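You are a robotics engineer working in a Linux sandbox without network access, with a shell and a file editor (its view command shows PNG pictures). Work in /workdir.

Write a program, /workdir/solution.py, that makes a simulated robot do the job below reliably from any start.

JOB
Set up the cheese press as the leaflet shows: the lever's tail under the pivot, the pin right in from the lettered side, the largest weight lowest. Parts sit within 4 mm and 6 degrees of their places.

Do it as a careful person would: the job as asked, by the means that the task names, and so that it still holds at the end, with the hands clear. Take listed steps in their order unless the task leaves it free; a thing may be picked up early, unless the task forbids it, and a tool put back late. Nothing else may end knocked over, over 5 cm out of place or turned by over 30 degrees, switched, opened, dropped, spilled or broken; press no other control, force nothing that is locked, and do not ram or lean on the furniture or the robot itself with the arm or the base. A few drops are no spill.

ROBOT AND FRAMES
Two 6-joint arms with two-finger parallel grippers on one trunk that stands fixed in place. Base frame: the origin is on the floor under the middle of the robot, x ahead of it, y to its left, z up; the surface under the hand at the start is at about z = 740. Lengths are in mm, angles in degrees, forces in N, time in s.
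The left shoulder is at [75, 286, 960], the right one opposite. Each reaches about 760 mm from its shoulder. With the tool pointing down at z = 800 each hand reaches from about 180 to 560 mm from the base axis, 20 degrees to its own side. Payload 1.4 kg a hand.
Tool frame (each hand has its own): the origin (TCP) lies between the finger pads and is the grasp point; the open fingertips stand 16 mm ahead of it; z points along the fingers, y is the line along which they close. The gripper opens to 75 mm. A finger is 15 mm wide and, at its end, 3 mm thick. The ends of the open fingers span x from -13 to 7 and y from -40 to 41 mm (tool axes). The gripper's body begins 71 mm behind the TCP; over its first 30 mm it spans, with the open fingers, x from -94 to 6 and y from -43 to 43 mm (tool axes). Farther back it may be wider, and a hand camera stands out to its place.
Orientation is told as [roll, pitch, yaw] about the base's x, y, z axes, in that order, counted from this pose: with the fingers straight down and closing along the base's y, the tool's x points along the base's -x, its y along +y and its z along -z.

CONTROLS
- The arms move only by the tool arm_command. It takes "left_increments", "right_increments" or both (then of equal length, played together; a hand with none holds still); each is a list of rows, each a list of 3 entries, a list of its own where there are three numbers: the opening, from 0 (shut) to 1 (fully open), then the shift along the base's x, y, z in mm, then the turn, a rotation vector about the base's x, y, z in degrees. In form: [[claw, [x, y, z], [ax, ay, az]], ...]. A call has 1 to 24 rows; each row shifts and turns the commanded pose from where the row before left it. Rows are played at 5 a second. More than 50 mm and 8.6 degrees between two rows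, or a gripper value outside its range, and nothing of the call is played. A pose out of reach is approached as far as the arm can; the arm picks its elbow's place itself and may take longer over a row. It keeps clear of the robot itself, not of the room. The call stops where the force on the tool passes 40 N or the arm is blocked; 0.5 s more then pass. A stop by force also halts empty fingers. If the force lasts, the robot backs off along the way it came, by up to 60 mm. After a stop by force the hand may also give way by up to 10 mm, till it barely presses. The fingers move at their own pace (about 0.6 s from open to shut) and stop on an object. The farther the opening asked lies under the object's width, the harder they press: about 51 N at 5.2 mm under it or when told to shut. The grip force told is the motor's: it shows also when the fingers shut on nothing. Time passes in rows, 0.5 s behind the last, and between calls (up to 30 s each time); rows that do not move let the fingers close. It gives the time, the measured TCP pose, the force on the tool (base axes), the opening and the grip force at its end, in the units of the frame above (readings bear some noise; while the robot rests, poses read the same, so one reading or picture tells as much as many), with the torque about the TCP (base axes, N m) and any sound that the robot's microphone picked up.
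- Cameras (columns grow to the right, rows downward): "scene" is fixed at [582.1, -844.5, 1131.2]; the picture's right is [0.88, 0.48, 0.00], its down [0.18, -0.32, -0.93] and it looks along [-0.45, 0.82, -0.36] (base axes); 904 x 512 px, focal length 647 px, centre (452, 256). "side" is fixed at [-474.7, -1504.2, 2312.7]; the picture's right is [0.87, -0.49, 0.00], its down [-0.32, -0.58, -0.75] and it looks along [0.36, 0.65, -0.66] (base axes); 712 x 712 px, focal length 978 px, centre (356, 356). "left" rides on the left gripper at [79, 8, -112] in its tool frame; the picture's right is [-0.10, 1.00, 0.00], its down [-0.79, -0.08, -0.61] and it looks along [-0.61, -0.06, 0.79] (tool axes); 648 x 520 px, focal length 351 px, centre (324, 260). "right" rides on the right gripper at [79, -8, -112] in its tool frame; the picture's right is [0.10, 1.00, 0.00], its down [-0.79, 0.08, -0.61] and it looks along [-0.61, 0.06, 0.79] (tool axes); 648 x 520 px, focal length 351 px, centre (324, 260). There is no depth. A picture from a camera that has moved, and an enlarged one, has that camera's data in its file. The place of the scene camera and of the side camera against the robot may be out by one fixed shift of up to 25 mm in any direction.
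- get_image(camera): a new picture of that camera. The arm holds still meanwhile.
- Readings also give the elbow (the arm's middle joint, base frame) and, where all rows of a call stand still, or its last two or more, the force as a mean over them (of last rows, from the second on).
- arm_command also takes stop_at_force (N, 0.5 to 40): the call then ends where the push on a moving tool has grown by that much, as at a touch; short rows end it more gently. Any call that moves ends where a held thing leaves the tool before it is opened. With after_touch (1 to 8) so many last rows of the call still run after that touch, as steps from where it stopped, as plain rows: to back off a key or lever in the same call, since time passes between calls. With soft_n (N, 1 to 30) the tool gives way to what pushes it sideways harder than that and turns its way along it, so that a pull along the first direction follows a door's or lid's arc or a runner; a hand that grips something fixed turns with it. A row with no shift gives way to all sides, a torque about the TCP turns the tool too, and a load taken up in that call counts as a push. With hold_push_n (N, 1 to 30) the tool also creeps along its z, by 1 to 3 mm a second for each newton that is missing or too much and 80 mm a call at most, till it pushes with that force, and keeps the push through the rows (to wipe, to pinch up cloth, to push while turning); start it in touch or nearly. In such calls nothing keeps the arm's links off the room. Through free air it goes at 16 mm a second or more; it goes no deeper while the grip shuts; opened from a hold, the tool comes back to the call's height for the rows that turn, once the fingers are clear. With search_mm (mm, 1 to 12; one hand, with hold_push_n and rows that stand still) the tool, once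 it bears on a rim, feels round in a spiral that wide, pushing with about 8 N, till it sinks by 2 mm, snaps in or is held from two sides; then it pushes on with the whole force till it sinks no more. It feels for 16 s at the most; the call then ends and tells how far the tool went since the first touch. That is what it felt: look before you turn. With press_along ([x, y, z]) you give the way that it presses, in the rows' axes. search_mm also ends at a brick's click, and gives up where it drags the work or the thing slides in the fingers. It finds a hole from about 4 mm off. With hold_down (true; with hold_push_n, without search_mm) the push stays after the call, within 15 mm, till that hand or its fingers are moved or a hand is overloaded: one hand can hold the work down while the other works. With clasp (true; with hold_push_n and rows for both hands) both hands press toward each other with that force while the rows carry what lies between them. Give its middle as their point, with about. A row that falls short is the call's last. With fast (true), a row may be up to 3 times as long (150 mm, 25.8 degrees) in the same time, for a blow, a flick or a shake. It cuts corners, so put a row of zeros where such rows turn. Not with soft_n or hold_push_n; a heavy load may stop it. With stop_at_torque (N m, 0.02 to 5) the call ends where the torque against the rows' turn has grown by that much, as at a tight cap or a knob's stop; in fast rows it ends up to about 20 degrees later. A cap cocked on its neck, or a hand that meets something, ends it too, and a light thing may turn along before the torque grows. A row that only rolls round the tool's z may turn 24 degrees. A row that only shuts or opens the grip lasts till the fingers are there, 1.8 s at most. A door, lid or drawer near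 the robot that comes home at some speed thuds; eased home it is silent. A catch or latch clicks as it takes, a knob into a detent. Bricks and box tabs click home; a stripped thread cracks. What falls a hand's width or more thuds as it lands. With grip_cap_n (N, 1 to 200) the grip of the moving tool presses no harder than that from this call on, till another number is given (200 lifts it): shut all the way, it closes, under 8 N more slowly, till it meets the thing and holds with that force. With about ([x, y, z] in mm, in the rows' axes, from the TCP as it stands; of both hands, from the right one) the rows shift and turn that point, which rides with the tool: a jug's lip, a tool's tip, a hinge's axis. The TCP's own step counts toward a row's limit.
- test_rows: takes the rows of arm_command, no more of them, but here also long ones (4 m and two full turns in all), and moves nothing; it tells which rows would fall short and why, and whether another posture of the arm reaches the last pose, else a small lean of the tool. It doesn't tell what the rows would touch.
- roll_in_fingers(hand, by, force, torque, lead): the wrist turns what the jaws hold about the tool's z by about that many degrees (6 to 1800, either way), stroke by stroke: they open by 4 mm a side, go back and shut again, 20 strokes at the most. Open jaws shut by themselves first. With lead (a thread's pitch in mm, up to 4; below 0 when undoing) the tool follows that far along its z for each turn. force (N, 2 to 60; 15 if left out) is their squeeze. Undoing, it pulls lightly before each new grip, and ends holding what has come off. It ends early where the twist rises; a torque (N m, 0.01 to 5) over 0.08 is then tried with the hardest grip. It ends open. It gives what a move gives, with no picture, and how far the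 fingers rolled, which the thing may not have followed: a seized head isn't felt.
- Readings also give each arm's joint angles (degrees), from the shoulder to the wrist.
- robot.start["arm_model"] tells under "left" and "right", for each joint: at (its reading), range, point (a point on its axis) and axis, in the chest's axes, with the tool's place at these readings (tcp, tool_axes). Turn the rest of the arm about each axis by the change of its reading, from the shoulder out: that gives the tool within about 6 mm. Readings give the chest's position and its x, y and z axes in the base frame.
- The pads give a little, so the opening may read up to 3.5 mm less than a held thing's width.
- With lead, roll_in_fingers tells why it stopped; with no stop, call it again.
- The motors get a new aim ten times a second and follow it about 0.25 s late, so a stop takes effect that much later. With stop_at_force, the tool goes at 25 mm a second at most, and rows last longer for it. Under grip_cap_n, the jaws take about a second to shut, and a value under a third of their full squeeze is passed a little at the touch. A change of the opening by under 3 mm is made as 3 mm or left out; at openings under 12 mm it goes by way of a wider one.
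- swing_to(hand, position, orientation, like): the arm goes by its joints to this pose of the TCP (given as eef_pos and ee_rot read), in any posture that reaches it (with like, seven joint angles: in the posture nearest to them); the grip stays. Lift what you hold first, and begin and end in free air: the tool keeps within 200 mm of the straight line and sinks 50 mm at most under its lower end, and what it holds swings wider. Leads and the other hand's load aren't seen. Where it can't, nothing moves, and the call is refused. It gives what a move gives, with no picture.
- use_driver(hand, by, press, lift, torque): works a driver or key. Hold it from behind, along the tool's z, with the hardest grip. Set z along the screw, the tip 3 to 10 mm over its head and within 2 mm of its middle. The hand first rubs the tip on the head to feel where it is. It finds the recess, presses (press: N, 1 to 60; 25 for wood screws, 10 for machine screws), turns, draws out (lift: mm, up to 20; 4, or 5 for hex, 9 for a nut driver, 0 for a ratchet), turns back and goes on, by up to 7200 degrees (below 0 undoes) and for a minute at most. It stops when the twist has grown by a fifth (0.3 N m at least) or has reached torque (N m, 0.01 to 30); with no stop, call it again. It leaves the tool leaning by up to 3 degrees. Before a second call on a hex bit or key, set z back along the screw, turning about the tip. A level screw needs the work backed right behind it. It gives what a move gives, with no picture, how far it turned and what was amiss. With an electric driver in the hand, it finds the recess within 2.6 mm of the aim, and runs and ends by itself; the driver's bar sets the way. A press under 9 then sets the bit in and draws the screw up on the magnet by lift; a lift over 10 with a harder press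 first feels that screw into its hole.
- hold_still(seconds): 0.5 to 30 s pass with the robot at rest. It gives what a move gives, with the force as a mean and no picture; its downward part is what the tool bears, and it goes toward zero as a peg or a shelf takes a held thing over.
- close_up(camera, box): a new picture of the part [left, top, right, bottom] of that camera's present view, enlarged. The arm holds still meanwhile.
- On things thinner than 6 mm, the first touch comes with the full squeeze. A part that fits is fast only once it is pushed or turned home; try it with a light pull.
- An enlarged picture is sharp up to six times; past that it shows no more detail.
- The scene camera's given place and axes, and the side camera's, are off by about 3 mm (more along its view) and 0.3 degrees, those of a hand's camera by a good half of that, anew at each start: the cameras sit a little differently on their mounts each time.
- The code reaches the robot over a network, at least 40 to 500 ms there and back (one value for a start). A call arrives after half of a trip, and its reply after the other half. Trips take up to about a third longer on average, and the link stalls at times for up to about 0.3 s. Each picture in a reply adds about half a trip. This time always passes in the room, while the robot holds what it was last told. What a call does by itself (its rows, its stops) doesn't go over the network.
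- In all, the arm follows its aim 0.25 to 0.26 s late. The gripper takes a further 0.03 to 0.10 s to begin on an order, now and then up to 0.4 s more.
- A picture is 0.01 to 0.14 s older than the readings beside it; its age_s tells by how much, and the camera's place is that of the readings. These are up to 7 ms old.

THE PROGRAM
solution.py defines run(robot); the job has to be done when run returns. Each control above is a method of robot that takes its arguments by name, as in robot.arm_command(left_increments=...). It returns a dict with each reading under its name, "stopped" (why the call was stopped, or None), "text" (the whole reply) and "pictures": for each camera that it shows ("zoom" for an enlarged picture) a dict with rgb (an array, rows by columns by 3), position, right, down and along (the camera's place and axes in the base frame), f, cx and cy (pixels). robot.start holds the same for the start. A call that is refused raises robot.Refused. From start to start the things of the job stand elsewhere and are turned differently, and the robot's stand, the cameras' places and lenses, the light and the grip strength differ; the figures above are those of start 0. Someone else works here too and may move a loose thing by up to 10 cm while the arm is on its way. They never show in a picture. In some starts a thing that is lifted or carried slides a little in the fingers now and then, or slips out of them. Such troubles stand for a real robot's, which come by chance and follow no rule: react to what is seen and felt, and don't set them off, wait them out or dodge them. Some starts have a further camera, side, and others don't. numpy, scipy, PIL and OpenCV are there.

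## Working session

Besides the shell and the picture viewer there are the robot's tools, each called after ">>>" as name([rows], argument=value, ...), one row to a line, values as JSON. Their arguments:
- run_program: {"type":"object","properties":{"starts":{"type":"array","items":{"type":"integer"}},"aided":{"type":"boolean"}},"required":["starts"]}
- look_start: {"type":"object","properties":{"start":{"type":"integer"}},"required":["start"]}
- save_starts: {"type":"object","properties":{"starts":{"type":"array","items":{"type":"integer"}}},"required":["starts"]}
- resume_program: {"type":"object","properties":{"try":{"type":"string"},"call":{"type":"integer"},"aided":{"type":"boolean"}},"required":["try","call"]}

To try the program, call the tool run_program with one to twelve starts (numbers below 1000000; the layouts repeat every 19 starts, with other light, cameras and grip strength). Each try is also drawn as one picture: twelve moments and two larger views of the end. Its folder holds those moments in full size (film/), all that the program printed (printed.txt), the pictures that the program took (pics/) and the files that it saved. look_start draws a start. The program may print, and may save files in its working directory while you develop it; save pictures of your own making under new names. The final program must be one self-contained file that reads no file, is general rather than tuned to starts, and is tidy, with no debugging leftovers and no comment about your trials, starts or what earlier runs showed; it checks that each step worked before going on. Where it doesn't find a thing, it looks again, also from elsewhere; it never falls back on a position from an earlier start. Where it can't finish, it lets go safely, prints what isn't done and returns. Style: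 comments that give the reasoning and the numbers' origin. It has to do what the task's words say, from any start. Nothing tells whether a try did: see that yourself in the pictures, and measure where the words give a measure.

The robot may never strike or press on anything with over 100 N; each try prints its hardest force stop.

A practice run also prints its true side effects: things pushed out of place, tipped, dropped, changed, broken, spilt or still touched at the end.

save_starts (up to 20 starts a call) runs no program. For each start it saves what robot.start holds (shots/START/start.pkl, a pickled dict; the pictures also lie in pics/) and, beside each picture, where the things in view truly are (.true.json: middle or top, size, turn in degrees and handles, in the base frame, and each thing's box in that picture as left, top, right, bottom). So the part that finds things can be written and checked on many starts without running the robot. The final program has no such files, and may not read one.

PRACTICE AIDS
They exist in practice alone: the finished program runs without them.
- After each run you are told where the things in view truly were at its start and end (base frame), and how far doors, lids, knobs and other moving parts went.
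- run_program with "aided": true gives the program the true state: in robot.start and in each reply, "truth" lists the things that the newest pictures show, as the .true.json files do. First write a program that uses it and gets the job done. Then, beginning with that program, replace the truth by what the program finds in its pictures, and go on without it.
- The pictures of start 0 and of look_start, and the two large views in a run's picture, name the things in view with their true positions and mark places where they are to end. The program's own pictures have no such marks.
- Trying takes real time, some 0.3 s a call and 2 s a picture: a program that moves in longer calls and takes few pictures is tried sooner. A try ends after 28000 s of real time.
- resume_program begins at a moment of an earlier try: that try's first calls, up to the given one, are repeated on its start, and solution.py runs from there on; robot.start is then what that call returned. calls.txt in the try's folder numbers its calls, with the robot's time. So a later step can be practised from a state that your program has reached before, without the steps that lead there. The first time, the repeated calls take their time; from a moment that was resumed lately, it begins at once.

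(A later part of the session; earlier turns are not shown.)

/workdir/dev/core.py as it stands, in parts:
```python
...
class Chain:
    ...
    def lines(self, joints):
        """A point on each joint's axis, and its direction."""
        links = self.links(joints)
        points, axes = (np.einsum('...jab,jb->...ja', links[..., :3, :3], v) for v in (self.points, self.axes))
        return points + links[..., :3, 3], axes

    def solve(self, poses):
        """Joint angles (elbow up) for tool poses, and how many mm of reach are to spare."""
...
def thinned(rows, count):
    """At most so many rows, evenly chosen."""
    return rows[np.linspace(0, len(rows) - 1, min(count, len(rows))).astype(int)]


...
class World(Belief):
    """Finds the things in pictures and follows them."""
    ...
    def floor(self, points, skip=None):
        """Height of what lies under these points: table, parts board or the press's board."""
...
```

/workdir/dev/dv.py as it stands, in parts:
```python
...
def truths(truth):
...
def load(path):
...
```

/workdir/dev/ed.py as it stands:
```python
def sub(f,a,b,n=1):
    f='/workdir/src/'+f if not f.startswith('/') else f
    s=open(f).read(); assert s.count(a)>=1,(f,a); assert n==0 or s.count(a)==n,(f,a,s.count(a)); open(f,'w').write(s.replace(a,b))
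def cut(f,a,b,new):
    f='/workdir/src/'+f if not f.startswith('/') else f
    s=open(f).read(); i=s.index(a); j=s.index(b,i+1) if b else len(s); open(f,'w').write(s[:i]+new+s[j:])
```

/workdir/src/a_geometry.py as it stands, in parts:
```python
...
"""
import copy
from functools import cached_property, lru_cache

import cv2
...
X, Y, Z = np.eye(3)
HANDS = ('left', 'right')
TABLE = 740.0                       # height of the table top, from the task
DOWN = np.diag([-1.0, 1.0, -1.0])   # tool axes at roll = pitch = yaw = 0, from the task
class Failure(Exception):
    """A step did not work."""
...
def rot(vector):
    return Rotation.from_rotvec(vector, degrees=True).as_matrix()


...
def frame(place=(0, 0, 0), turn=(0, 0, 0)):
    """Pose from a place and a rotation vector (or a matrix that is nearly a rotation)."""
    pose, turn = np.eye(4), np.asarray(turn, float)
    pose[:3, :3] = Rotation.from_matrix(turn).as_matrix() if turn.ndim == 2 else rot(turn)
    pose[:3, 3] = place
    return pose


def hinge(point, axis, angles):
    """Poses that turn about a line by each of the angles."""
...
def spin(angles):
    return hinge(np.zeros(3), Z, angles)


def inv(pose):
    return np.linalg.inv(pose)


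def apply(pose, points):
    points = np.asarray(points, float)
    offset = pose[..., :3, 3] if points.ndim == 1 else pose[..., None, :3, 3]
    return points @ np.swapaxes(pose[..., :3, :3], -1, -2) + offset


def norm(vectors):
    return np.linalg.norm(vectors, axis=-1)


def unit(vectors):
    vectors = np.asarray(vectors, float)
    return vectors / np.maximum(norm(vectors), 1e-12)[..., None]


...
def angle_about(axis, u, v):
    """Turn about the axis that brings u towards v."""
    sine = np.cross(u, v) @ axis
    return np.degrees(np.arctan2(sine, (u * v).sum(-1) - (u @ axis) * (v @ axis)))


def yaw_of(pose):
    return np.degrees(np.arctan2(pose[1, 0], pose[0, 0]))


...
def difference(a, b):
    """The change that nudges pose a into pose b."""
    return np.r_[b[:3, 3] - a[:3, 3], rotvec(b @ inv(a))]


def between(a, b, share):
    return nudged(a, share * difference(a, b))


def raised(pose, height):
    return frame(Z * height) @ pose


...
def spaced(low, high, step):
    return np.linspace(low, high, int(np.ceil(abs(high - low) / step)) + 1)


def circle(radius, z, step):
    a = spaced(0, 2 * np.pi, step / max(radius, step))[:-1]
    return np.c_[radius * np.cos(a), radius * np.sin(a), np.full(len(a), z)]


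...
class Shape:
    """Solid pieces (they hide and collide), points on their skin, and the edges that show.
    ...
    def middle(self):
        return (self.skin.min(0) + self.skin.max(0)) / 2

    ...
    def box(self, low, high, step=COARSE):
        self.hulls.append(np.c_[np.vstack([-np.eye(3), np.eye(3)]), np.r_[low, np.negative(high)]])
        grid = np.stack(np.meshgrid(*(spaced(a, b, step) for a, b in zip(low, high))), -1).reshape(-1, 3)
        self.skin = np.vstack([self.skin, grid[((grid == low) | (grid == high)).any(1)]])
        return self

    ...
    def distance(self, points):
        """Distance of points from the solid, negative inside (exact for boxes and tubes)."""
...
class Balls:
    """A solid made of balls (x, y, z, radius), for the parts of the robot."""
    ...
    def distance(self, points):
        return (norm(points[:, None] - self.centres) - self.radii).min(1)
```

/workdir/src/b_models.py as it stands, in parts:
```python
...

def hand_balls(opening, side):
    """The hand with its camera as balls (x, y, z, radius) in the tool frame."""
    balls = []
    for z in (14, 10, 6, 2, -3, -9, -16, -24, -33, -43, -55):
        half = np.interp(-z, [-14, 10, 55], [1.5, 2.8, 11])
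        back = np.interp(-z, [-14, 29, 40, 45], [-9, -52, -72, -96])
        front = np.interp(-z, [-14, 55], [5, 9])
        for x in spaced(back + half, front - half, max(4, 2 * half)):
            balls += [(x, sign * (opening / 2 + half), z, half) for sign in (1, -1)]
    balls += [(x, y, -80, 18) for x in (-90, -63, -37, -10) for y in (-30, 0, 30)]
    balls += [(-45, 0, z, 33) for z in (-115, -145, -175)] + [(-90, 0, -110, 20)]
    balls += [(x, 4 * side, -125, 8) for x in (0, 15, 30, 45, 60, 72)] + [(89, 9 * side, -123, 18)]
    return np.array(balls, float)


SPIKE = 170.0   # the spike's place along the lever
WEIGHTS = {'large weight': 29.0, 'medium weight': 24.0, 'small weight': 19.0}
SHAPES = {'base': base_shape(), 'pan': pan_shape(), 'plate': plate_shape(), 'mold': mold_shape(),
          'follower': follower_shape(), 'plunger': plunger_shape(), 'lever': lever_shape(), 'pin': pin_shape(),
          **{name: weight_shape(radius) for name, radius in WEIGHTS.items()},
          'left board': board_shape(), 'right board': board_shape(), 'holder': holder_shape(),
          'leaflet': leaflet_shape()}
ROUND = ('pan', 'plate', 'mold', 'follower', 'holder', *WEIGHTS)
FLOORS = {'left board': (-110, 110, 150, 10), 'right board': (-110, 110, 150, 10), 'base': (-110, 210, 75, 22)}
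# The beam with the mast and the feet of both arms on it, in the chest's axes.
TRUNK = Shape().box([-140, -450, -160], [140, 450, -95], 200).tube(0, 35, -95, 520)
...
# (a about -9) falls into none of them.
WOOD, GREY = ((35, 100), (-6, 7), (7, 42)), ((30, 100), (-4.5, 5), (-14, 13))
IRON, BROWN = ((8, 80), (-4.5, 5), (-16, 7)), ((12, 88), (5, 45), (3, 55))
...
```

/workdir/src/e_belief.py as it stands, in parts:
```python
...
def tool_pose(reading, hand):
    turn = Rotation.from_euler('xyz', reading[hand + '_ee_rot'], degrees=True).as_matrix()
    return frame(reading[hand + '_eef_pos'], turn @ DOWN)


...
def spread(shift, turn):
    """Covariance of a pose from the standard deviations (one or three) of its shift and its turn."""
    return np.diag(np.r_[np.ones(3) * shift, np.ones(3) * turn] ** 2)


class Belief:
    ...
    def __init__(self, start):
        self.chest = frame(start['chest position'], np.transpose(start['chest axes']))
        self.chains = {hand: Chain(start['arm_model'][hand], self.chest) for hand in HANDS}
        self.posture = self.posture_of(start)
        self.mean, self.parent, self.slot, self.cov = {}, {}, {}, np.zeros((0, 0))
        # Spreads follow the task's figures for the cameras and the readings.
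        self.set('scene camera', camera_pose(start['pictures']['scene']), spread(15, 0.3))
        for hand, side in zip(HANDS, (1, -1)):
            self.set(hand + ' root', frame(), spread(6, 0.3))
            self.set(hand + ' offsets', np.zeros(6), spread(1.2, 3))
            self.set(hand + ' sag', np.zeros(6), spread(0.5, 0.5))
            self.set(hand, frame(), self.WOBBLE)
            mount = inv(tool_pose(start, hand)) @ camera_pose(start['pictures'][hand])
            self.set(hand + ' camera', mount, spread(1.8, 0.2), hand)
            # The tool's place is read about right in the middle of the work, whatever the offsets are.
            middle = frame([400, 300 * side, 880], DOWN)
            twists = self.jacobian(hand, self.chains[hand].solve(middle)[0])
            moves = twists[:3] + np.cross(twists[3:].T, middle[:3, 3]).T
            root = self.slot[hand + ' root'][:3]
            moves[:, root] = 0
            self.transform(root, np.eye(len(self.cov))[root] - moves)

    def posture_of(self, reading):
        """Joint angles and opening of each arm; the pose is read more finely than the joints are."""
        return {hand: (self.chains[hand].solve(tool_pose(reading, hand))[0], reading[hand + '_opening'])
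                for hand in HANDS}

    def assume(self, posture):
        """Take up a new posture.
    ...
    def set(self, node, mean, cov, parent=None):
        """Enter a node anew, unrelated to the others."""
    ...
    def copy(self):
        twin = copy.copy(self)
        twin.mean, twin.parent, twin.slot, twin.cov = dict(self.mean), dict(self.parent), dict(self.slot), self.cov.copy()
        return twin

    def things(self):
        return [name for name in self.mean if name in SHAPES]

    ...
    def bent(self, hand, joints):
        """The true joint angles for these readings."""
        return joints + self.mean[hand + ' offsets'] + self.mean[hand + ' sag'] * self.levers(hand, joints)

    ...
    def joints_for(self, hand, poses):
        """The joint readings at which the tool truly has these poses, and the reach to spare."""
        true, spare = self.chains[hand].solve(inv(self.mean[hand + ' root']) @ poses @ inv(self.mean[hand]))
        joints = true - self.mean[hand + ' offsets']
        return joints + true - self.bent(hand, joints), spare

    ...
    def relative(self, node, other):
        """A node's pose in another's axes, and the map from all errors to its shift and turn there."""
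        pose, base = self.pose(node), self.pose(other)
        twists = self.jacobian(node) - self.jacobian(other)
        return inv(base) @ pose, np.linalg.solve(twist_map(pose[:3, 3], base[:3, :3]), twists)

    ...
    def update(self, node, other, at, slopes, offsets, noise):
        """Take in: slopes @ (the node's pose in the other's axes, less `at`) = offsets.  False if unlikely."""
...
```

View /workdir/m.png

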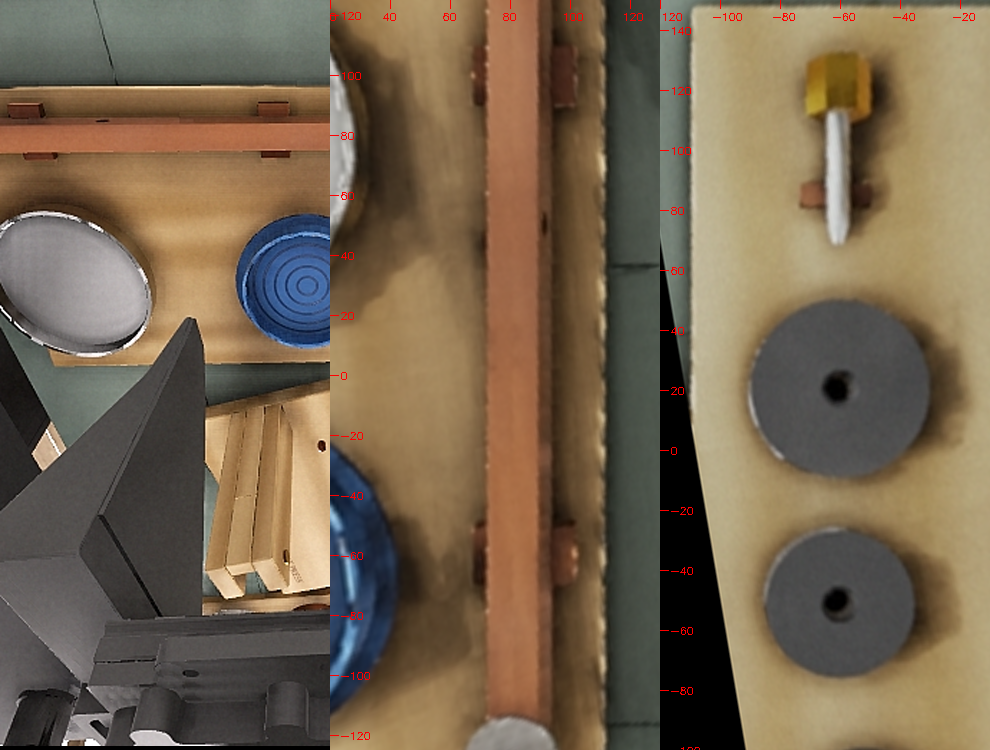

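```bash
cd /workdir/dev; python3 - <<'E'
from ed import *
sub('b_models.py',"WOOD, GREY = ((35, 100), (-6, 7), (7, 42))","WOOD, GREY = ((25, 100), (-6, 14), (7, 45))")
cut('b_models.py','def hand_balls','SPIKE = ','''def hand_balls(opening, side):
    """The hand with its camera as balls (x, y, z, radius) in the tool frame."""
    balls = []
    for z in (14.2, 11, 7, 2, -3, -9, -16, -24, -33, -43, -55):
        half = np.interp(-z, [-14, 8, 16, 55], [1.6, 2.8, 3.5, 11])
        back = np.interp(-z, [-15.8, -0.3, 16, 29, 40, 45], [-6, -19.5, -32, -50, -72, -96])
        front = np.interp(-z, [-14, 55], [5.3, 10])
        for x in spaced(back + half, front - half, max(5, 2 * half)):
            balls += [(x, sign * (opening / 2 + half), z, half) for sign in (1, -1)]
    balls += [(x, y, -80, 18) for x in (-90, -63, -37, -10) for y in (-33, 0, 33)]
    balls += [(-45, 0, z, 33) for z in (-115, -145, -175)] + [(-90, 0, -110, 20)]
    balls += [(x, 4 * side, -125, 8) for x in (0, 15, 30, 45, 60, 72)] + [(89, 9 * side, -123, 18)]
    return np.array(balls, float)


''')
sub('b_models.py','''# The beam with the mast''','''# The blocks on the parts boards that the lever and the pin lie on or between, in the axes of those two.
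RESTS = {'lever': Shape().box([-60, -17, 0], [-40, 17, 8]).box([100, -17, 0], [120, 17, 8]),
         'pin': Shape().box([21, -12, -9], [29, 12, -3.5])}
# The beam with the mast''')
sub('a_geometry.py',"HANDS = ('left', 'right')\n","HANDS = {'left': 1, 'right': -1}    # with the sign of their side's y\n")
sub('e_belief.py',"for hand, side in zip(HANDS, (1, -1)):","for hand, side in HANDS.items():")
sub('a_geometry.py',"import copy\n","import copy\nfrom collections import namedtuple\n")
E
cd ..; cat > src/g_press.py <<'E'
# --------------------------------------------------------------------------- grips and places of the parts

ORDER = ('pan', 'plate', 'mold', 'follower', 'plunger', 'lever', 'pin', *WEIGHTS)     # the leaflet's steps
# The stack on the press's axis: what a part sits in, the height of its foot over the table, how deep it
# goes in, and the gap round it.
STACK = {'pan': ('base', 22, 9, 1.0), 'plate': ('pan', 26, 14, 1.5), 'mold': ('plate', 31, 15, 1.3),
         'follower': ('mold', 75, 24, 1.0), 'plunger': ('follower', 87, 24, 0.5)}
PIVOT = np.array([-83.0, 0, 0])     # under the pivot, in the base's axes
HOLE = np.array([0, 0, 62.0])       # the middle of the plunger's holes, in its axes
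PAD = np.array([-2.0, 0, 9])        # the middle of the finger pads, in the tool's axes
TIPS = np.array([[5.3, 0, 15.8], [-5.6, 0, 15.8]])
HOVER = 48.0                        # from so far the fingertips clear the top of any part by 10 mm

Grip = namedtuple('Grip', 'pose width cost')    # the tool's pose in the part's axes


def pinches(place, closing, width, cost=0.0):
    """Grips whose fingertips come down to a place: either way round, and leaning more or less to reach far."""
    grips = []
    for y in (closing, -closing):
        for lean in (-15, 0, 12, 24, 36, 48):
            axes = np.transpose([np.cross(y, -Z), y, -Z]) @ rot(-lean * Y)
            depth = ((TIPS - PAD) @ axes[2]).min()
            grips.append(Grip(frame(place - depth * Z - axes @ PAD, axes), width, cost + (lean / 40) ** 2))
    return grips


# Wide parts are taken by their wall.  The lever balances near x = 55, and the pin must be held far back
# on its head if the fingers are not to meet the plunger first.
GRIPS = {'pan': pinches([0, 60.6, 6.5], Y, 3.2), 'plate': pinches([0, 49.5, 10], Y, 3),
         'mold': pinches([0, 44.85, 52], Y, 3.7), 'follower': pinches([0, 0, 18], Y, 40),
         'plunger': pinches([0, 0, 48], Y, 34) + pinches([0, 0, 40], X, 28, 0.7),
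         'lever': [grip for x in (60, 80, 100) for grip in pinches([x, 0, 10], Y, 16, ((x - 60) / 40) ** 2)],
         'pin': [grip for x in (-9, -12, -15, -18) for grip in pinches([x, 0, -6], Y, 20.8, ((x + 9) / 7) ** 2)],
         **{name: pinches([0, 0, 2.5], Y, 2 * radius) for name, radius in WEIGHTS.items()}}


def opening_to_take(width):
    return min(75, width + 18)


def opening_to_leave(width):
    """A finger outside the plate's wall has only 4 mm of room in the pan."""
    return min(75, width + (6 if width < 10 else 12))


def backed(tools, distance):
    """Tool poses drawn back from a grip: upwards, as far as the plane between the fingers allows."""
    y, z = tools[..., :3, 1], tools[..., :3, 2]
    tools = tools.copy()
    tools[..., :3, 3] += distance * unit(Z - y * y[..., 2:] - 0.05 * z)
    return tools


def likenesses(name):
    """Turns after which a part looks the same."""
    if name == 'pin':
        return hinge(np.zeros(3), X, np.arange(0, 360, 60))
    return spin(np.arange(0, 360, 15 if name in ROUND else 180 if name == 'plunger' else 360))


def liberties(name):
    """Turns that do not matter once a part is in its place, and what each costs."""
    if name == 'pin':
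        rolls = np.arange(-45, 46, 15)
        return hinge(np.zeros(3), X, rolls), abs(rolls) / 15
    turns = likenesses(name) if name in ROUND else frame()[None]
    return turns, np.zeros(len(turns))


def drop_route(seat, depth):
    """Straight down: from well over the rim, by way of just over it, to the seat."""
    return np.array([seat @ frame(Z * height) for height in (depth + 20, depth + 10, depth + 3, 0)])


def route_home(world, name):
    """The poses by which a part goes to its place, as the press stands now."""
    base = world.pose('base')
    if name in STACK:
        below, height, depth, gap = STACK[name]
        # Use some of the gap to come back towards the axis, so that errors do not add up.
        place = world.relative(below, 'base')[0][:3, 3] * [1, 1, 0]
        place -= unit(place) * min(norm(place), 0.4 * gap)
        return drop_route(base @ frame(place + Z * height) @ spin(angle_about(Z, X, place - PIVOT)), depth)
    if name in WEIGHTS:
        height = 26 + 14 * list(WEIGHTS).index(name)
        return drop_route(world.pose('lever') @ frame([SPIKE, 0, height]), 74 - height)
    plunger = world.relative('plunger', 'base')[0]
    if name == 'pin':
        seat = base @ plunger @ frame(HOLE - 17 * Y, 90 * Z)
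        return np.array([seat @ frame(-X * back) for back in (60, 52, 45, 0)])
    # The lever drops into the fork with its tail short of the post.  Then it slides under the pivot with
    # its tail 4 degrees down, which leaves 5 mm above and below.
    place = apply(plunger, HOLE) - 12 * Z
    fork, seat = (base @ frame(place, yaw * Z) for yaw in (yaw_of(plunger), angle_about(Z, X, place - PIVOT)))
    dipped = seat @ frame(2.8 * Z, -4 * Y)
    return np.array([*drop_route(fork @ frame(35 * X), 26)[:3], dipped @ frame(33 * X), dipped @ frame(8 * X), seat])


E
cat > src/h_planner.py <<'E'
# ---------------------------------------------------------------------------------------- planning

# A part goes home, turned by `pose`, or it is put down at `pose` to be taken again in another grip.
Plan = namedtuple('Plan', 'cost hand grip likeness home pose')


class Planner:
    """Chooses hands, grips and ways.  A cost of 1 is a slight drawback; one of 4 is near the limit."""
    REGRIP = 7.0    # the cost of putting a part down on the way
    WIDE = 20.0     # room wanted in passing: the arm's error, and the corners that it cuts

    def __init__(self, world):
        self.world, self.fixtures = world, [(TRUNK, world.chest)]

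    def obstacles(self, skip):
        return self.fixtures + [(SHAPES[name], self.world.pose(name)) for name in self.world.things() if name != skip]

    @staticmethod
    def gaps(balls, obstacles):
        """Room round each ball (..., 4), told up to 30 mm."""
        centres, radii = balls[..., :3].reshape(-1, 3), balls[..., 3].ravel()
        gaps = np.minimum(centres[:, 2] - TABLE - radii, 30)
        for shape, pose in obstacles:
            near = norm(centres - apply(pose, shape.middle)) < shape.radius + radii + 30
            if near.any():
                gaps[near] = np.minimum(gaps[near], shape.distance(apply(inv(pose), centres[near])) - radii[near])
        return gaps.reshape(balls.shape[:-1])

    def body(self, hand, joints, carried):
        """The arm's balls, with those that its tool carries, at these joint readings."""
        world, chain = self.world, self.world.chains[hand]
        true = world.bent(hand, joints)
        balls = np.concatenate([chain.balls(true), np.broadcast_to(carried, true.shape[:-1] + carried.shape)], -2)
        balls[..., -len(carried):, :3] = apply(chain.tool(true), carried[:, :3])
        balls[..., :3] = apply(world.mean[hand + ' root'], balls[..., :3])
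        return balls

    def strain(self, hand, tools):
        """The cost of holding the tool at these poses, for the joints' limits and the arm's reach."""
        joints, spare = self.world.joints_for(hand, tools)
        freedom = self.world.chains[hand].freedom(joints)
        cost = ((15 - freedom).clip(0) / 7) ** 2 + ((35 - spare).clip(0) / 16) ** 2
        return np.where((freedom < 2.5) | (spare < 4), np.inf, cost), joints

    def handling(self, hand, routes, grips, opening, skip):
        """The cost of each route (r, s, 4, 4) in each grip, with the move to or from its last pose."""
        costs, obstacles = np.full((len(routes), len(grips)), np.inf), self.obstacles(skip)
        for index, grip in enumerate(grips):
            tools = routes @ grip.pose
            strain, joints = self.strain(hand, np.concatenate([tools, backed(tools[:, -1:], HOVER)], 1))
            able = np.isfinite(strain).all(1)
            if able.any():
                balls = self.body(hand, joints[able], hand_balls(opening(grip.width), HANDS[hand]))
                # The fingertips are steered by sight; the farther a part is from them, the more room it needs.
                far = norm(balls[0, 0, :, :3] - apply(tools[able][0, 0], TIPS[0]))
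                wanted, least = np.minimum(0.15 * far - 1, self.WIDE), np.minimum(0.04 * far - 2, 5)
                lack = ((wanted - self.gaps(balls, obstacles)) / (wanted - least)).max((1, 2)).clip(0)
                costs[able, index] = np.where(lack > 1, np.inf, 4 * lack ** 2 + strain[able].max(1))
        return costs

    def spots(self, name):
        """Poses in which a part can stand firmly on the boards or on the table between them."""
        world, shape = self.world, SHAPES[name]
        corners = np.vstack([apply(world.pose(floor), SHAPES[floor].skin) for floor in FLOORS if floor in world.mean])
        low, high = corners.min(0) + 25, corners.max(0) - 25
        places = np.stack(np.meshgrid(spaced(low[0], high[0], 35), spaced(low[1], high[1], 35), 0), -1).reshape(-1, 3)
        places[:, 2] = world.floor(places)
        level = world.floor(places[:, None] + circle(min(shape.radius, 45), 0, 15)) == places[:, 2:]
        rests = spin(np.arange(0, 360, 20)) @ frame(-np.r_[shape.middle[:2], shape.skin[:, 2].min()])
        poses = np.array([frame(place) @ rest for place in places[level.all(1)] for rest in rests])
        # Raised by 15 mm, a part is still within 12 mm of any block that it would stand on or touch.
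        skin = apply(poses, thinned(shape.skin, 120)) + 15 * Z
        return poses[self.gaps(np.insert(skin, 3, 0, -1), self.obstacles(name)).min(1) > 12]

    def choose(self, name, holder=None, home=True):
        """The best way on for a part that lies about, or that a hand holds in a grip (hand, grip)."""
        world, grips, like = self.world, GRIPS[name], likenesses(name)
        starts = {}     # for each hand: grips, their costs at the start, and the likenesses that give those
        if holder:
            starts[holder[0]] = [holder[1]], np.zeros(1), like[:1]
        for hand in () if holder else HANDS:
            costs = self.handling(hand, (world.pose(name) @ like)[:, None], grips, opening_to_take, None)
            starts[hand] = grips, costs.min(0) + [grip.cost for grip in grips], like[costs.argmin(0)]

        def best(routes, extras, poses, home):
            plans = [Plan(np.inf, *[None] * 5)]
            for hand, (grips, costs, likes) in starts.items():
                able = np.flatnonzero(np.isfinite(costs))
                totals = self.handling(hand, routes, [grips[i] for i in able], opening_to_leave, name)
                totals += costs[able] + extras[:, None]
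                if totals.size:
                    route, grip = np.unravel_index(totals.argmin(), totals.shape)
                    plans.append(Plan(totals.min(), hand, grips[able[grip]], likes[able[grip]], home, poses[route]))
            return min(plans, key=lambda plan: plan.cost)

        plans = []
        if home:
            turns, extras = liberties(name)
            routes = route_home(world, name) @ turns[:, None]
            plans.append(best(routes, extras, turns, True))
        if not home or plans[0].cost > self.REGRIP:
            spots = self.spots(name)[:, None]
            onward = np.full(len(spots), np.inf if home else 0)
            for hand in HANDS if home else ():
                ends = (self.handling(hand, routes, grips, opening_to_leave, name) + extras[:, None]).min(0)
                able = np.flatnonzero(np.isfinite(ends))
                again = self.handling(hand, spots, [grips[i] for i in able], opening_to_take, name)
                totals = again + ends[able] + [grips[i].cost for i in able]
                onward = np.minimum(onward, totals.min(1, initial=np.inf))
            spots, onward = spots[np.isfinite(onward)], onward[np.isfinite(onward)]
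            way = norm(spots[:, 0, :3, 3] - world.pose(name)[:3, 3]) / 1000
            plans.append(best(spots, onward + way + self.REGRIP, spots[:, 0], False))
        plan = min(plans, key=lambda plan: plan.cost)
        if not np.isfinite(plan.cost):
            raise Failure(f'no hand can reach the {name} and bring it on')
        return plan

    def way(self, hand, tool, opening, load=None):
        """Joint readings by way of which the tool comes to a pose: the lowest clear ones, or the least tight."""
        world, chain = self.world, self.world.chains[hand]
        other = next(name for name in HANDS if name != hand)
        parked = self.body(other, world.posture[other][0], hand_balls(75, HANDS[other]))
        obstacles = self.obstacles(load) + [(Balls(parked), frame())]
        carried = np.vstack([hand_balls(width, HANDS[hand]) for width in {opening, round(world.posture[hand][1])}])
        if load:
            skin = apply(world.relative(load, hand)[0], thinned(SHAPES[load].skin, 150))
            carried = np.vstack([carried, np.insert(skin, 3, 0, -1)])
        tools = np.array([world.pose(hand), tool])

        def within(poses):
            return world.joints_for(hand, poses)[0].clip(chain.low + 2, chain.high - 2)

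        ends = np.array([world.posture[hand][0], within(tool)])
        end_balls = self.body(hand, ends, carried)
        end_gaps = self.gaps(end_balls, obstacles)
        ways, top = [ends], tools[:, 2, 3].max()
        for pull in (0, -50, 50, -100):
            for height in np.arange(top, max(top + 70, 1040), 22):
                ups = within(np.array([frame([pull, 0, height - pose[2, 3]]) @ pose for pose in tools]))
                ways.append(np.array([ends[0], *ups, ends[1]]))
        best, least = None, np.inf
        for way in ways:
            joints = np.vstack([np.linspace(a, b, 2 + int(abs(b - a).max() / 2)) for a, b in zip(way, way[1:])])
            balls = self.body(hand, joints, carried)
            # Near either end a ball needs no more room than it has there.
            wanted = (end_gaps[:, None] - 2 + 0.3 * (norm(balls[..., :3] - end_balls[:, None, :, :3]) - 40).clip(0)).min(0)
            lack = (np.minimum(wanted, self.WIDE) - self.gaps(balls, obstacles)).max()
            if lack < least - 1:
                best, least = way, lack
            if least < 1:
                break
        if least > 0.75 * self.WIDE:
            raise Failure(f'the {hand} arm has no clear way')
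        return best


E
cat > src/i_arm.py <<'E'
# ------------------------------------------------------------------------------------------ motion

class Arm:
    """Moves one arm along joint readings.

    A joint follows its aim with an offset, from the weight that it bears, and with slack, from its
    friction.  So the aim is: wanted reading + offset + as much lead as takes up the slack.
    """
    SLACK = np.array([0.13, 0.3, 0.25, 0.55, 0.45, 0.5])    # half of what each joint loses when it reverses
    QUICK, GENTLE = 34.0, 6.0                               # greatest steps of a row, in mm

    def __init__(self, robot, world, hand):
        self.robot, self.world, self.hand, self.chain = robot, world, hand, world.chains[hand]
        self.aim, self.opening = tool_pose(robot.start, hand), 75.0
        self.offset, self.lead = np.zeros(6), np.zeros(6)

    @property
    def joints(self):
        return self.world.posture[self.hand][0]

    def row_to(self, joints):
        """The row that aims at these joint readings."""
        joints = (joints + self.offset + self.lead).clip(self.chain.low + 0.7, self.chain.high - 0.7)
        before, self.aim = self.aim, self.chain.tool(joints)
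        step = difference(before, self.aim)
        return [self.opening / 75, step[:3].tolist(), step[3:].tolist()]

    def still(self, count):
        return [[self.opening / 75, [0, 0, 0], [0, 0, 0]]] * count

    def send(self, rows):
        reply = self.robot.arm_command(**{self.hand + '_increments': rows})
        self.world.assume(self.world.posture_of(reply))
        if reply['stopped'] or any('out of reach' in key for key in reply):
            # The aim has then been taken back to about where the tool is.
            self.row_to(self.joints)
            raise Failure(f"the {self.hand} arm stopped short: {reply['stopped'] or 'out of reach'}")

    def follow(self, legs, pace, free=True):
        """Go along lines of joint readings, easing in and out of each, and let the arm come to rest.

        Only a move that ends in free air tells the offset anew.
        """
        calls = [[]]
        for leg in legs:
            tools = self.chain.tool(leg)
            steps = np.array([difference(a, b) for a, b in zip(tools, tools[1:])])
            length = np.pi / 2 * len(steps) * max(norm(steps[:, :3]).max(), 5.5 * norm(steps[:, 3:]).max()) / pace
            pieces = int(length // 19) + 1
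            eased = (1 - np.cos(np.linspace(0, np.pi, int(length / pieces) + 3))) / 2
            for piece in range(pieces if length > 0.01 else 0):
                shares = (piece + eased) / pieces * len(steps)
                joints = np.transpose([np.interp(shares, np.arange(len(leg)), column) for column in leg.T])
                if len(calls[-1]) + len(eased) > 22:
                    calls.append([])
                for before, after in zip(joints, joints[1:]):
                    self.lead = (self.lead + 25 * (after - before)).clip(-self.SLACK, self.SLACK)
                    calls[-1].append(self.row_to(after))
        calls[-1] += self.still(3)
        for rows in calls:
            self.send(rows)
        if free:
            self.offset = self.chain.solve(self.aim)[0] - self.joints - self.lead

    def travel(self, way):
        self.follow([np.linspace(a, b, 5) for a, b in zip(way, way[1:])], self.QUICK)

    def glide(self, *tools, free=True):
        """Move the tool gently in straight lines."""
        tools = [self.world.pose(self.hand), *tools]
        legs = [self.world.joints_for(self.hand, np.array([between(a, b, share) for share in np.linspace(0, 1, 7)]))[0]
                for a, b in zip(tools, tools[1:])]
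        self.follow(legs, self.GENTLE, free)

    def relax(self):
        """Stop pressing on what the tool touches."""
        self.follow([np.array([self.chain.solve(self.aim)[0] - self.offset - self.lead, self.joints])], self.GENTLE, False)

    def grip(self, opening):
        """Move the fingers; gives the opening that they come to."""
        self.opening = opening
        self.send(self.still(4))
        return self.world.posture[self.hand][1]


E
python3 build.py; cd dev; export OMP_NUM_THREADS=1; python3 t32.py 17 > /tmp/a.txt 2>&1; cat /tmp/a.txt; df -h /workdir | tail -1
cat > t35.py <<'E'
from dv import *
np.set_printoptions(suppress=True,precision=1)
def desc(g):
    z=g.pose[:3,2]; x=g.pose[:3,0]
    return f"pad{apply(g.pose,PAD).round(0)} lean {np.degrees(np.arcsin(-x[2])):.0f}"
def fromtruth(s):
    import json,glob
    st=pickle.load(open(f'../shots/{s}/start.pkl','rb')); w=World(st); P={}
    for f in glob.glob(f'../shots/{s}/pics/*.true.json'): P.update(truths(json.load(open(f))['things']))
    for n,p in P.items(): w.set(n,p,spread(1,1))
    return w
if __name__=='__main__':
  for s in map(int,sys.argv[1:]):
    w=fromtruth(s); pl=Planner(w); out=[]; t0=time.time()
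    for n in RESTS: pl.fixtures.append((RESTS[n],w.pose(n)))
    for n in ORDER:
        for k in range(3):
            t=time.time()
            try: p=pl.choose(n)
            except Failure as e: out.append(f'{n}: FAIL'); w.set(n,route_home(w,n)[-1],spread(1,1)); break
            w.mean[n]=w.mean[n]@p.likeness
            goal=route_home(w,n)[-1]@p.pose if p.home else p.pose
            try:
                for h in HANDS: w.posture[h]=(w.joints_for(h,frame([260,430*HANDS[h],1000],DOWN))[0],75)
                tool=backed(w.pose(n)@p.grip.pose,HOVER); wy=pl.way(p.hand,tool,opening_to_take(p.grip.width)); w.posture[p.hand]=(wy[-1],p.grip.width)
                w.set(n,inv(p.grip.pose),spread(1,1),p.hand)
                first=(route_home(w,n)[0]@p.pose if p.home else raised(p.pose,20))@p.grip.pose
                wy=pl.way(p.hand,first,p.grip.width,n); hz=w.chains[p.hand].tool(wy)[:,2,3].max()
            except Failure as e: hz=-1
            w.set(n,goal if p.home else goal,spread(1,1))
            if p.home and n=='plunger': w.mean[n]=route_home(w,n)[-1]
            lean=np.degrees(np.arcsin(-p.grip.pose[2,0]))
            out.append(f"{n[:5]}{p.hand[0].upper()} {p.cost:.1f}/{lean:.0f}/z{hz:.0f}"+('' if p.home else f" DOWN{p.pose[:3,3].round(0)} y{yaw_of(p.pose):.0f}"))
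            if p.home: break
    print(s,f"y{yaw_of(w.pose('base')):.0f} {time.time()-t0:.0f}s",' '.join(out),flush=True)
E
python3 t35.py 0 1 2 3 4 5 6 7 8 9 > /tmp/a.txt 2>&1 & python3 t35.py 10 11 12 13 14 15 16 17 18 > /tmp/b.txt 2>&1; wait; cat /tmp/a.txt /tmp/b.txt
```

```text
17 shift [0.5 2.4] 39s  {'base': 5}
/dev/vda        252G  3.0G   79G   4% /
0 y-87 6s panL 0.0/-0/z980 plateL 0.1/-0/z979 moldR 0.0/-0/z873 folloR 0.0/-0/z892 plungR 0.1/12/z935 leverL 0.7/24/z971 pinR 3.9/-0/z986 largeR 0.7/12/z990 mediuR 0.4/12/z990 smallR 0.7/12/z990
1 y-99 7s panL 0.0/-0/z974 plateL 0.0/-0/z975 moldL 0.6/24/z874 folloR 0.8/36/z892 plungR 2.8/48/z925 leverL 0.9/24/z971 pinR 1.7/24/z987 largeR 0.8/24/z1012 mediuR 0.6/24/z998 smallR 0.4/24/z990
2 y-88 9s panL 0.2/12/z975 plateL 0.4/24/z1002 moldR 0.4/24/z874 folloR 0.5/24/z915 plungR 1.6/48/z955 leverL 8.6/-0/z824 DOWN[424. 294. 750.] y-120 leverR 1.9/36/z994 pinR 0.9/36/z986 largeR 0.9/24/z994 mediuR 0.6/24/z990 smallR 0.8/36/z989
3 y-5 7s panL 0.1/12/z821 plateL 0.4/24/z848 moldR 0.1/-0/z873 folloR 0.1/-0/z892 plungR 1.6/36/z926 leverL 10.2/-0/z824 DOWN[392.  63. 740.] y0 leverR 2.9/36/z970 pinR 0.4/12/z899 largeR 2.0/48/z1010 mediuR 1.7/48/z1012 smallR 1.6/48/z1010
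4 y176 18s panL 0.2/-15/z821 plateL 0.3/-15/z826 moldR 0.1/-0/z873 folloR 0.3/-15/z893 plungR 1.4/24/z927 leverL 7.7/-0/z824 DOWN[252. 115. 740.] y-20 leverR 0.2/12/z952 pinR 8.4/-0/z817 DOWN[ 364. -337.  759.] y-100 pinR 1.4/36/z942 largeR 0.7/12/z990 mediuR 0.4/12/z1000 smallR 0.4/24/z990
5 y-1 6s panL 0.0/-0/z931 plateL 0.0/-0/z825 moldR 0.1/-0/z873 folloR 0.3/-15/z915 plungR 1.2/24/z927 leverL 0.7/24/z949 pinR 0.6/24/z899 largeR 2.0/48/z1010 mediuR 1.8/48/z988 smallR 1.7/48/z1010
6 y-169 20s panL 0.0/-0/z820 plateL 0.0/-0/z825 moldR 0.6/24/z896 folloR 0.9/36/z892 plungR 4.1/36/z956 leverL 7.4/-0/z824 DOWN[380. 448. 750.] y-80 leverL 0.3/12/z971 pinR 7.9/-0/z817 DOWN[442. -71. 749.] y0 pinL 0.6/24/z943 largeR 0.8/24/z990 mediuR 0.6/24/z1013 smallR 0.4/24/z990
7 y-91 7s panL 0.0/-0/z982 plateL 0.0/-0/z979 moldR 0.0/-0/z873 folloR 0.1/-0/z892 plungR 0.2/12/z935 leverL 1.0/24/z971 pinR 4.0/-0/z986 largeR 0.7/12/z990 mediuR 0.4/12/z990 smallR 0.2/12/z996
8 y-90 8s panL 0.0/-0/z981 plateL 0.0/-0/z979 moldR 0.0/-0/z873 folloR 0.1/-0/z892 plungR 0.3/12/z935 leverL 1.6/24/z971 pinR 5.9/-0/z986 largeR 0.7/12/z990 mediuR 0.4/12/z990 smallR 0.2/12/z995
9 y-87 5s panL 0.0/-0/z952 plateL 0.0/-0/z956 moldR 0.1/-0/z873 folloR 0.2/12/z893 plungR 0.6/24/z935 leverL 5.6/36/z970 pinR 1.7/12/z987 largeR 0.7/12/z990 mediuR 0.4/12/z990 smallR 0.3/12/z994
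10 y5 16s panL 0.1/-0/z820 plateL 0.1/-0/z825 moldR 0.1/-0/z996 folloR 0.5/24/z893 plungR 1.7/36/z926 leverL 0.4/24/z949 pinR 0.7/24/z899 largeR 9.6/12/z817 DOWN[ 391. -203.  750.] y120 largeL 1.3/36/z989 mediuR 8.8/12/z817 DOWN[ 391. -203.  750.] y120 mediuL 1.1/36/z989 smallR 8.5/24/z817 DOWN[ 517. -100.  740.] y140 smallL 0.9/36/z989
11 y-178 21s panL 0.0/-0/z820 plateL 0.1/-0/z825 moldR 0.0/-0/z873 folloR 0.1/-0/z892 plungR 0.2/12/z936 leverL 7.5/-0/z824 DOWN[303. 252. 750.] y-120 leverR 0.4/24/z949 pinR 7.4/-0/z817 DOWN[ 312. -395.  759.] y-100 pinR 0.3/12/z943 largeR 0.7/12/z990 mediuR 0.4/12/z990 smallR 0.2/12/z990
12 y-87 8s panL 0.1/-0/z952 plateL 0.1/12/z993 moldL 0.9/36/z873 folloR 1.5/48/z935 plungR 3.5/48/z925 leverL 13.2/12/z979 DOWN[406. 353. 750.] y-100 leverL 12.9/-0/z824 DOWN[406. 353. 750.] y-100 leverL 12.9/-0/z824 DOWN[406. 353. 750.] y-100 pinR 1.8/48/z941 largeR 1.2/36/z884 mediuR 1.0/36/z950 smallR 0.9/36/z950
13 y-92 5s panL 0.0/-0/z974 plateL 0.2/12/z980 moldL 0.8/36/z873 folloR 0.8/36/z892 plungR 3.0/48/z925 leverL 3.9/36/z970 pinR 2.1/36/z964 largeR 0.9/24/z1012 mediuR 0.7/24/z1024 smallR 0.5/24/z990
14 y-92 7s panL 0.0/-0/z952 plateL 0.0/-0/z954 moldR 0.1/-0/z873 folloR 0.1/-0/z892 plungR 0.3/12/z935 leverL 3.7/36/z970 pinR 0.9/12/z987 largeR 0.7/12/z990 mediuR 0.4/12/z990 smallR 0.2/12/z993
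15 y-90 7s panR 0.8/36/z864 plateL 0.8/36/z986 moldR 0.1/-0/z873 folloR 0.4/24/z915 plungR 1.7/36/z926 leverL 9.0/-0/z824 DOWN[418. 275. 750.] y-120 leverR 3.4/48/z1025 pinR 0.6/24/z987 largeR 0.9/24/z997 mediuR 0.6/24/z990 smallR 0.8/36/z989
16 y-93 8s panL 0.0/-0/z952 plateL 0.1/-0/z954 moldR 0.1/-0/z873 folloR 0.2/-15/z915 plungR 0.9/36/z956 leverL 7.2/36/z970 pinR 0.5/12/z987 largeR 0.7/12/z990 mediuR 0.4/12/z1006 smallR 0.4/24/z990
17 y-79 11s panR 0.1/12/z953 plateL 0.1/12/z980 moldR 0.0/-0/z873 folloR 0.1/-0/z892 plungR 0.2/12/z935 leverL 6.4/36/z970 pinR 2.0/-0/z986 largeR 0.7/12/z990 mediuR 0.4/12/z990 smallR 0.2/12/z994
18 y-100 22s panL 0.0/-0/z974 plateL 0.1/-0/z1024 moldL 0.0/-0/z873 folloL 0.5/24/z893 plungR 0.9/36/z934 leverL 0.1/12/z971 pinR 7.7/-15/z818 DOWN[ 287. -145.  759.] y-60 pinL 0.4/12/z965 largeR 0.7/12/z990 mediuR 0.4/12/z990 smallR 0.2/12/z995
```

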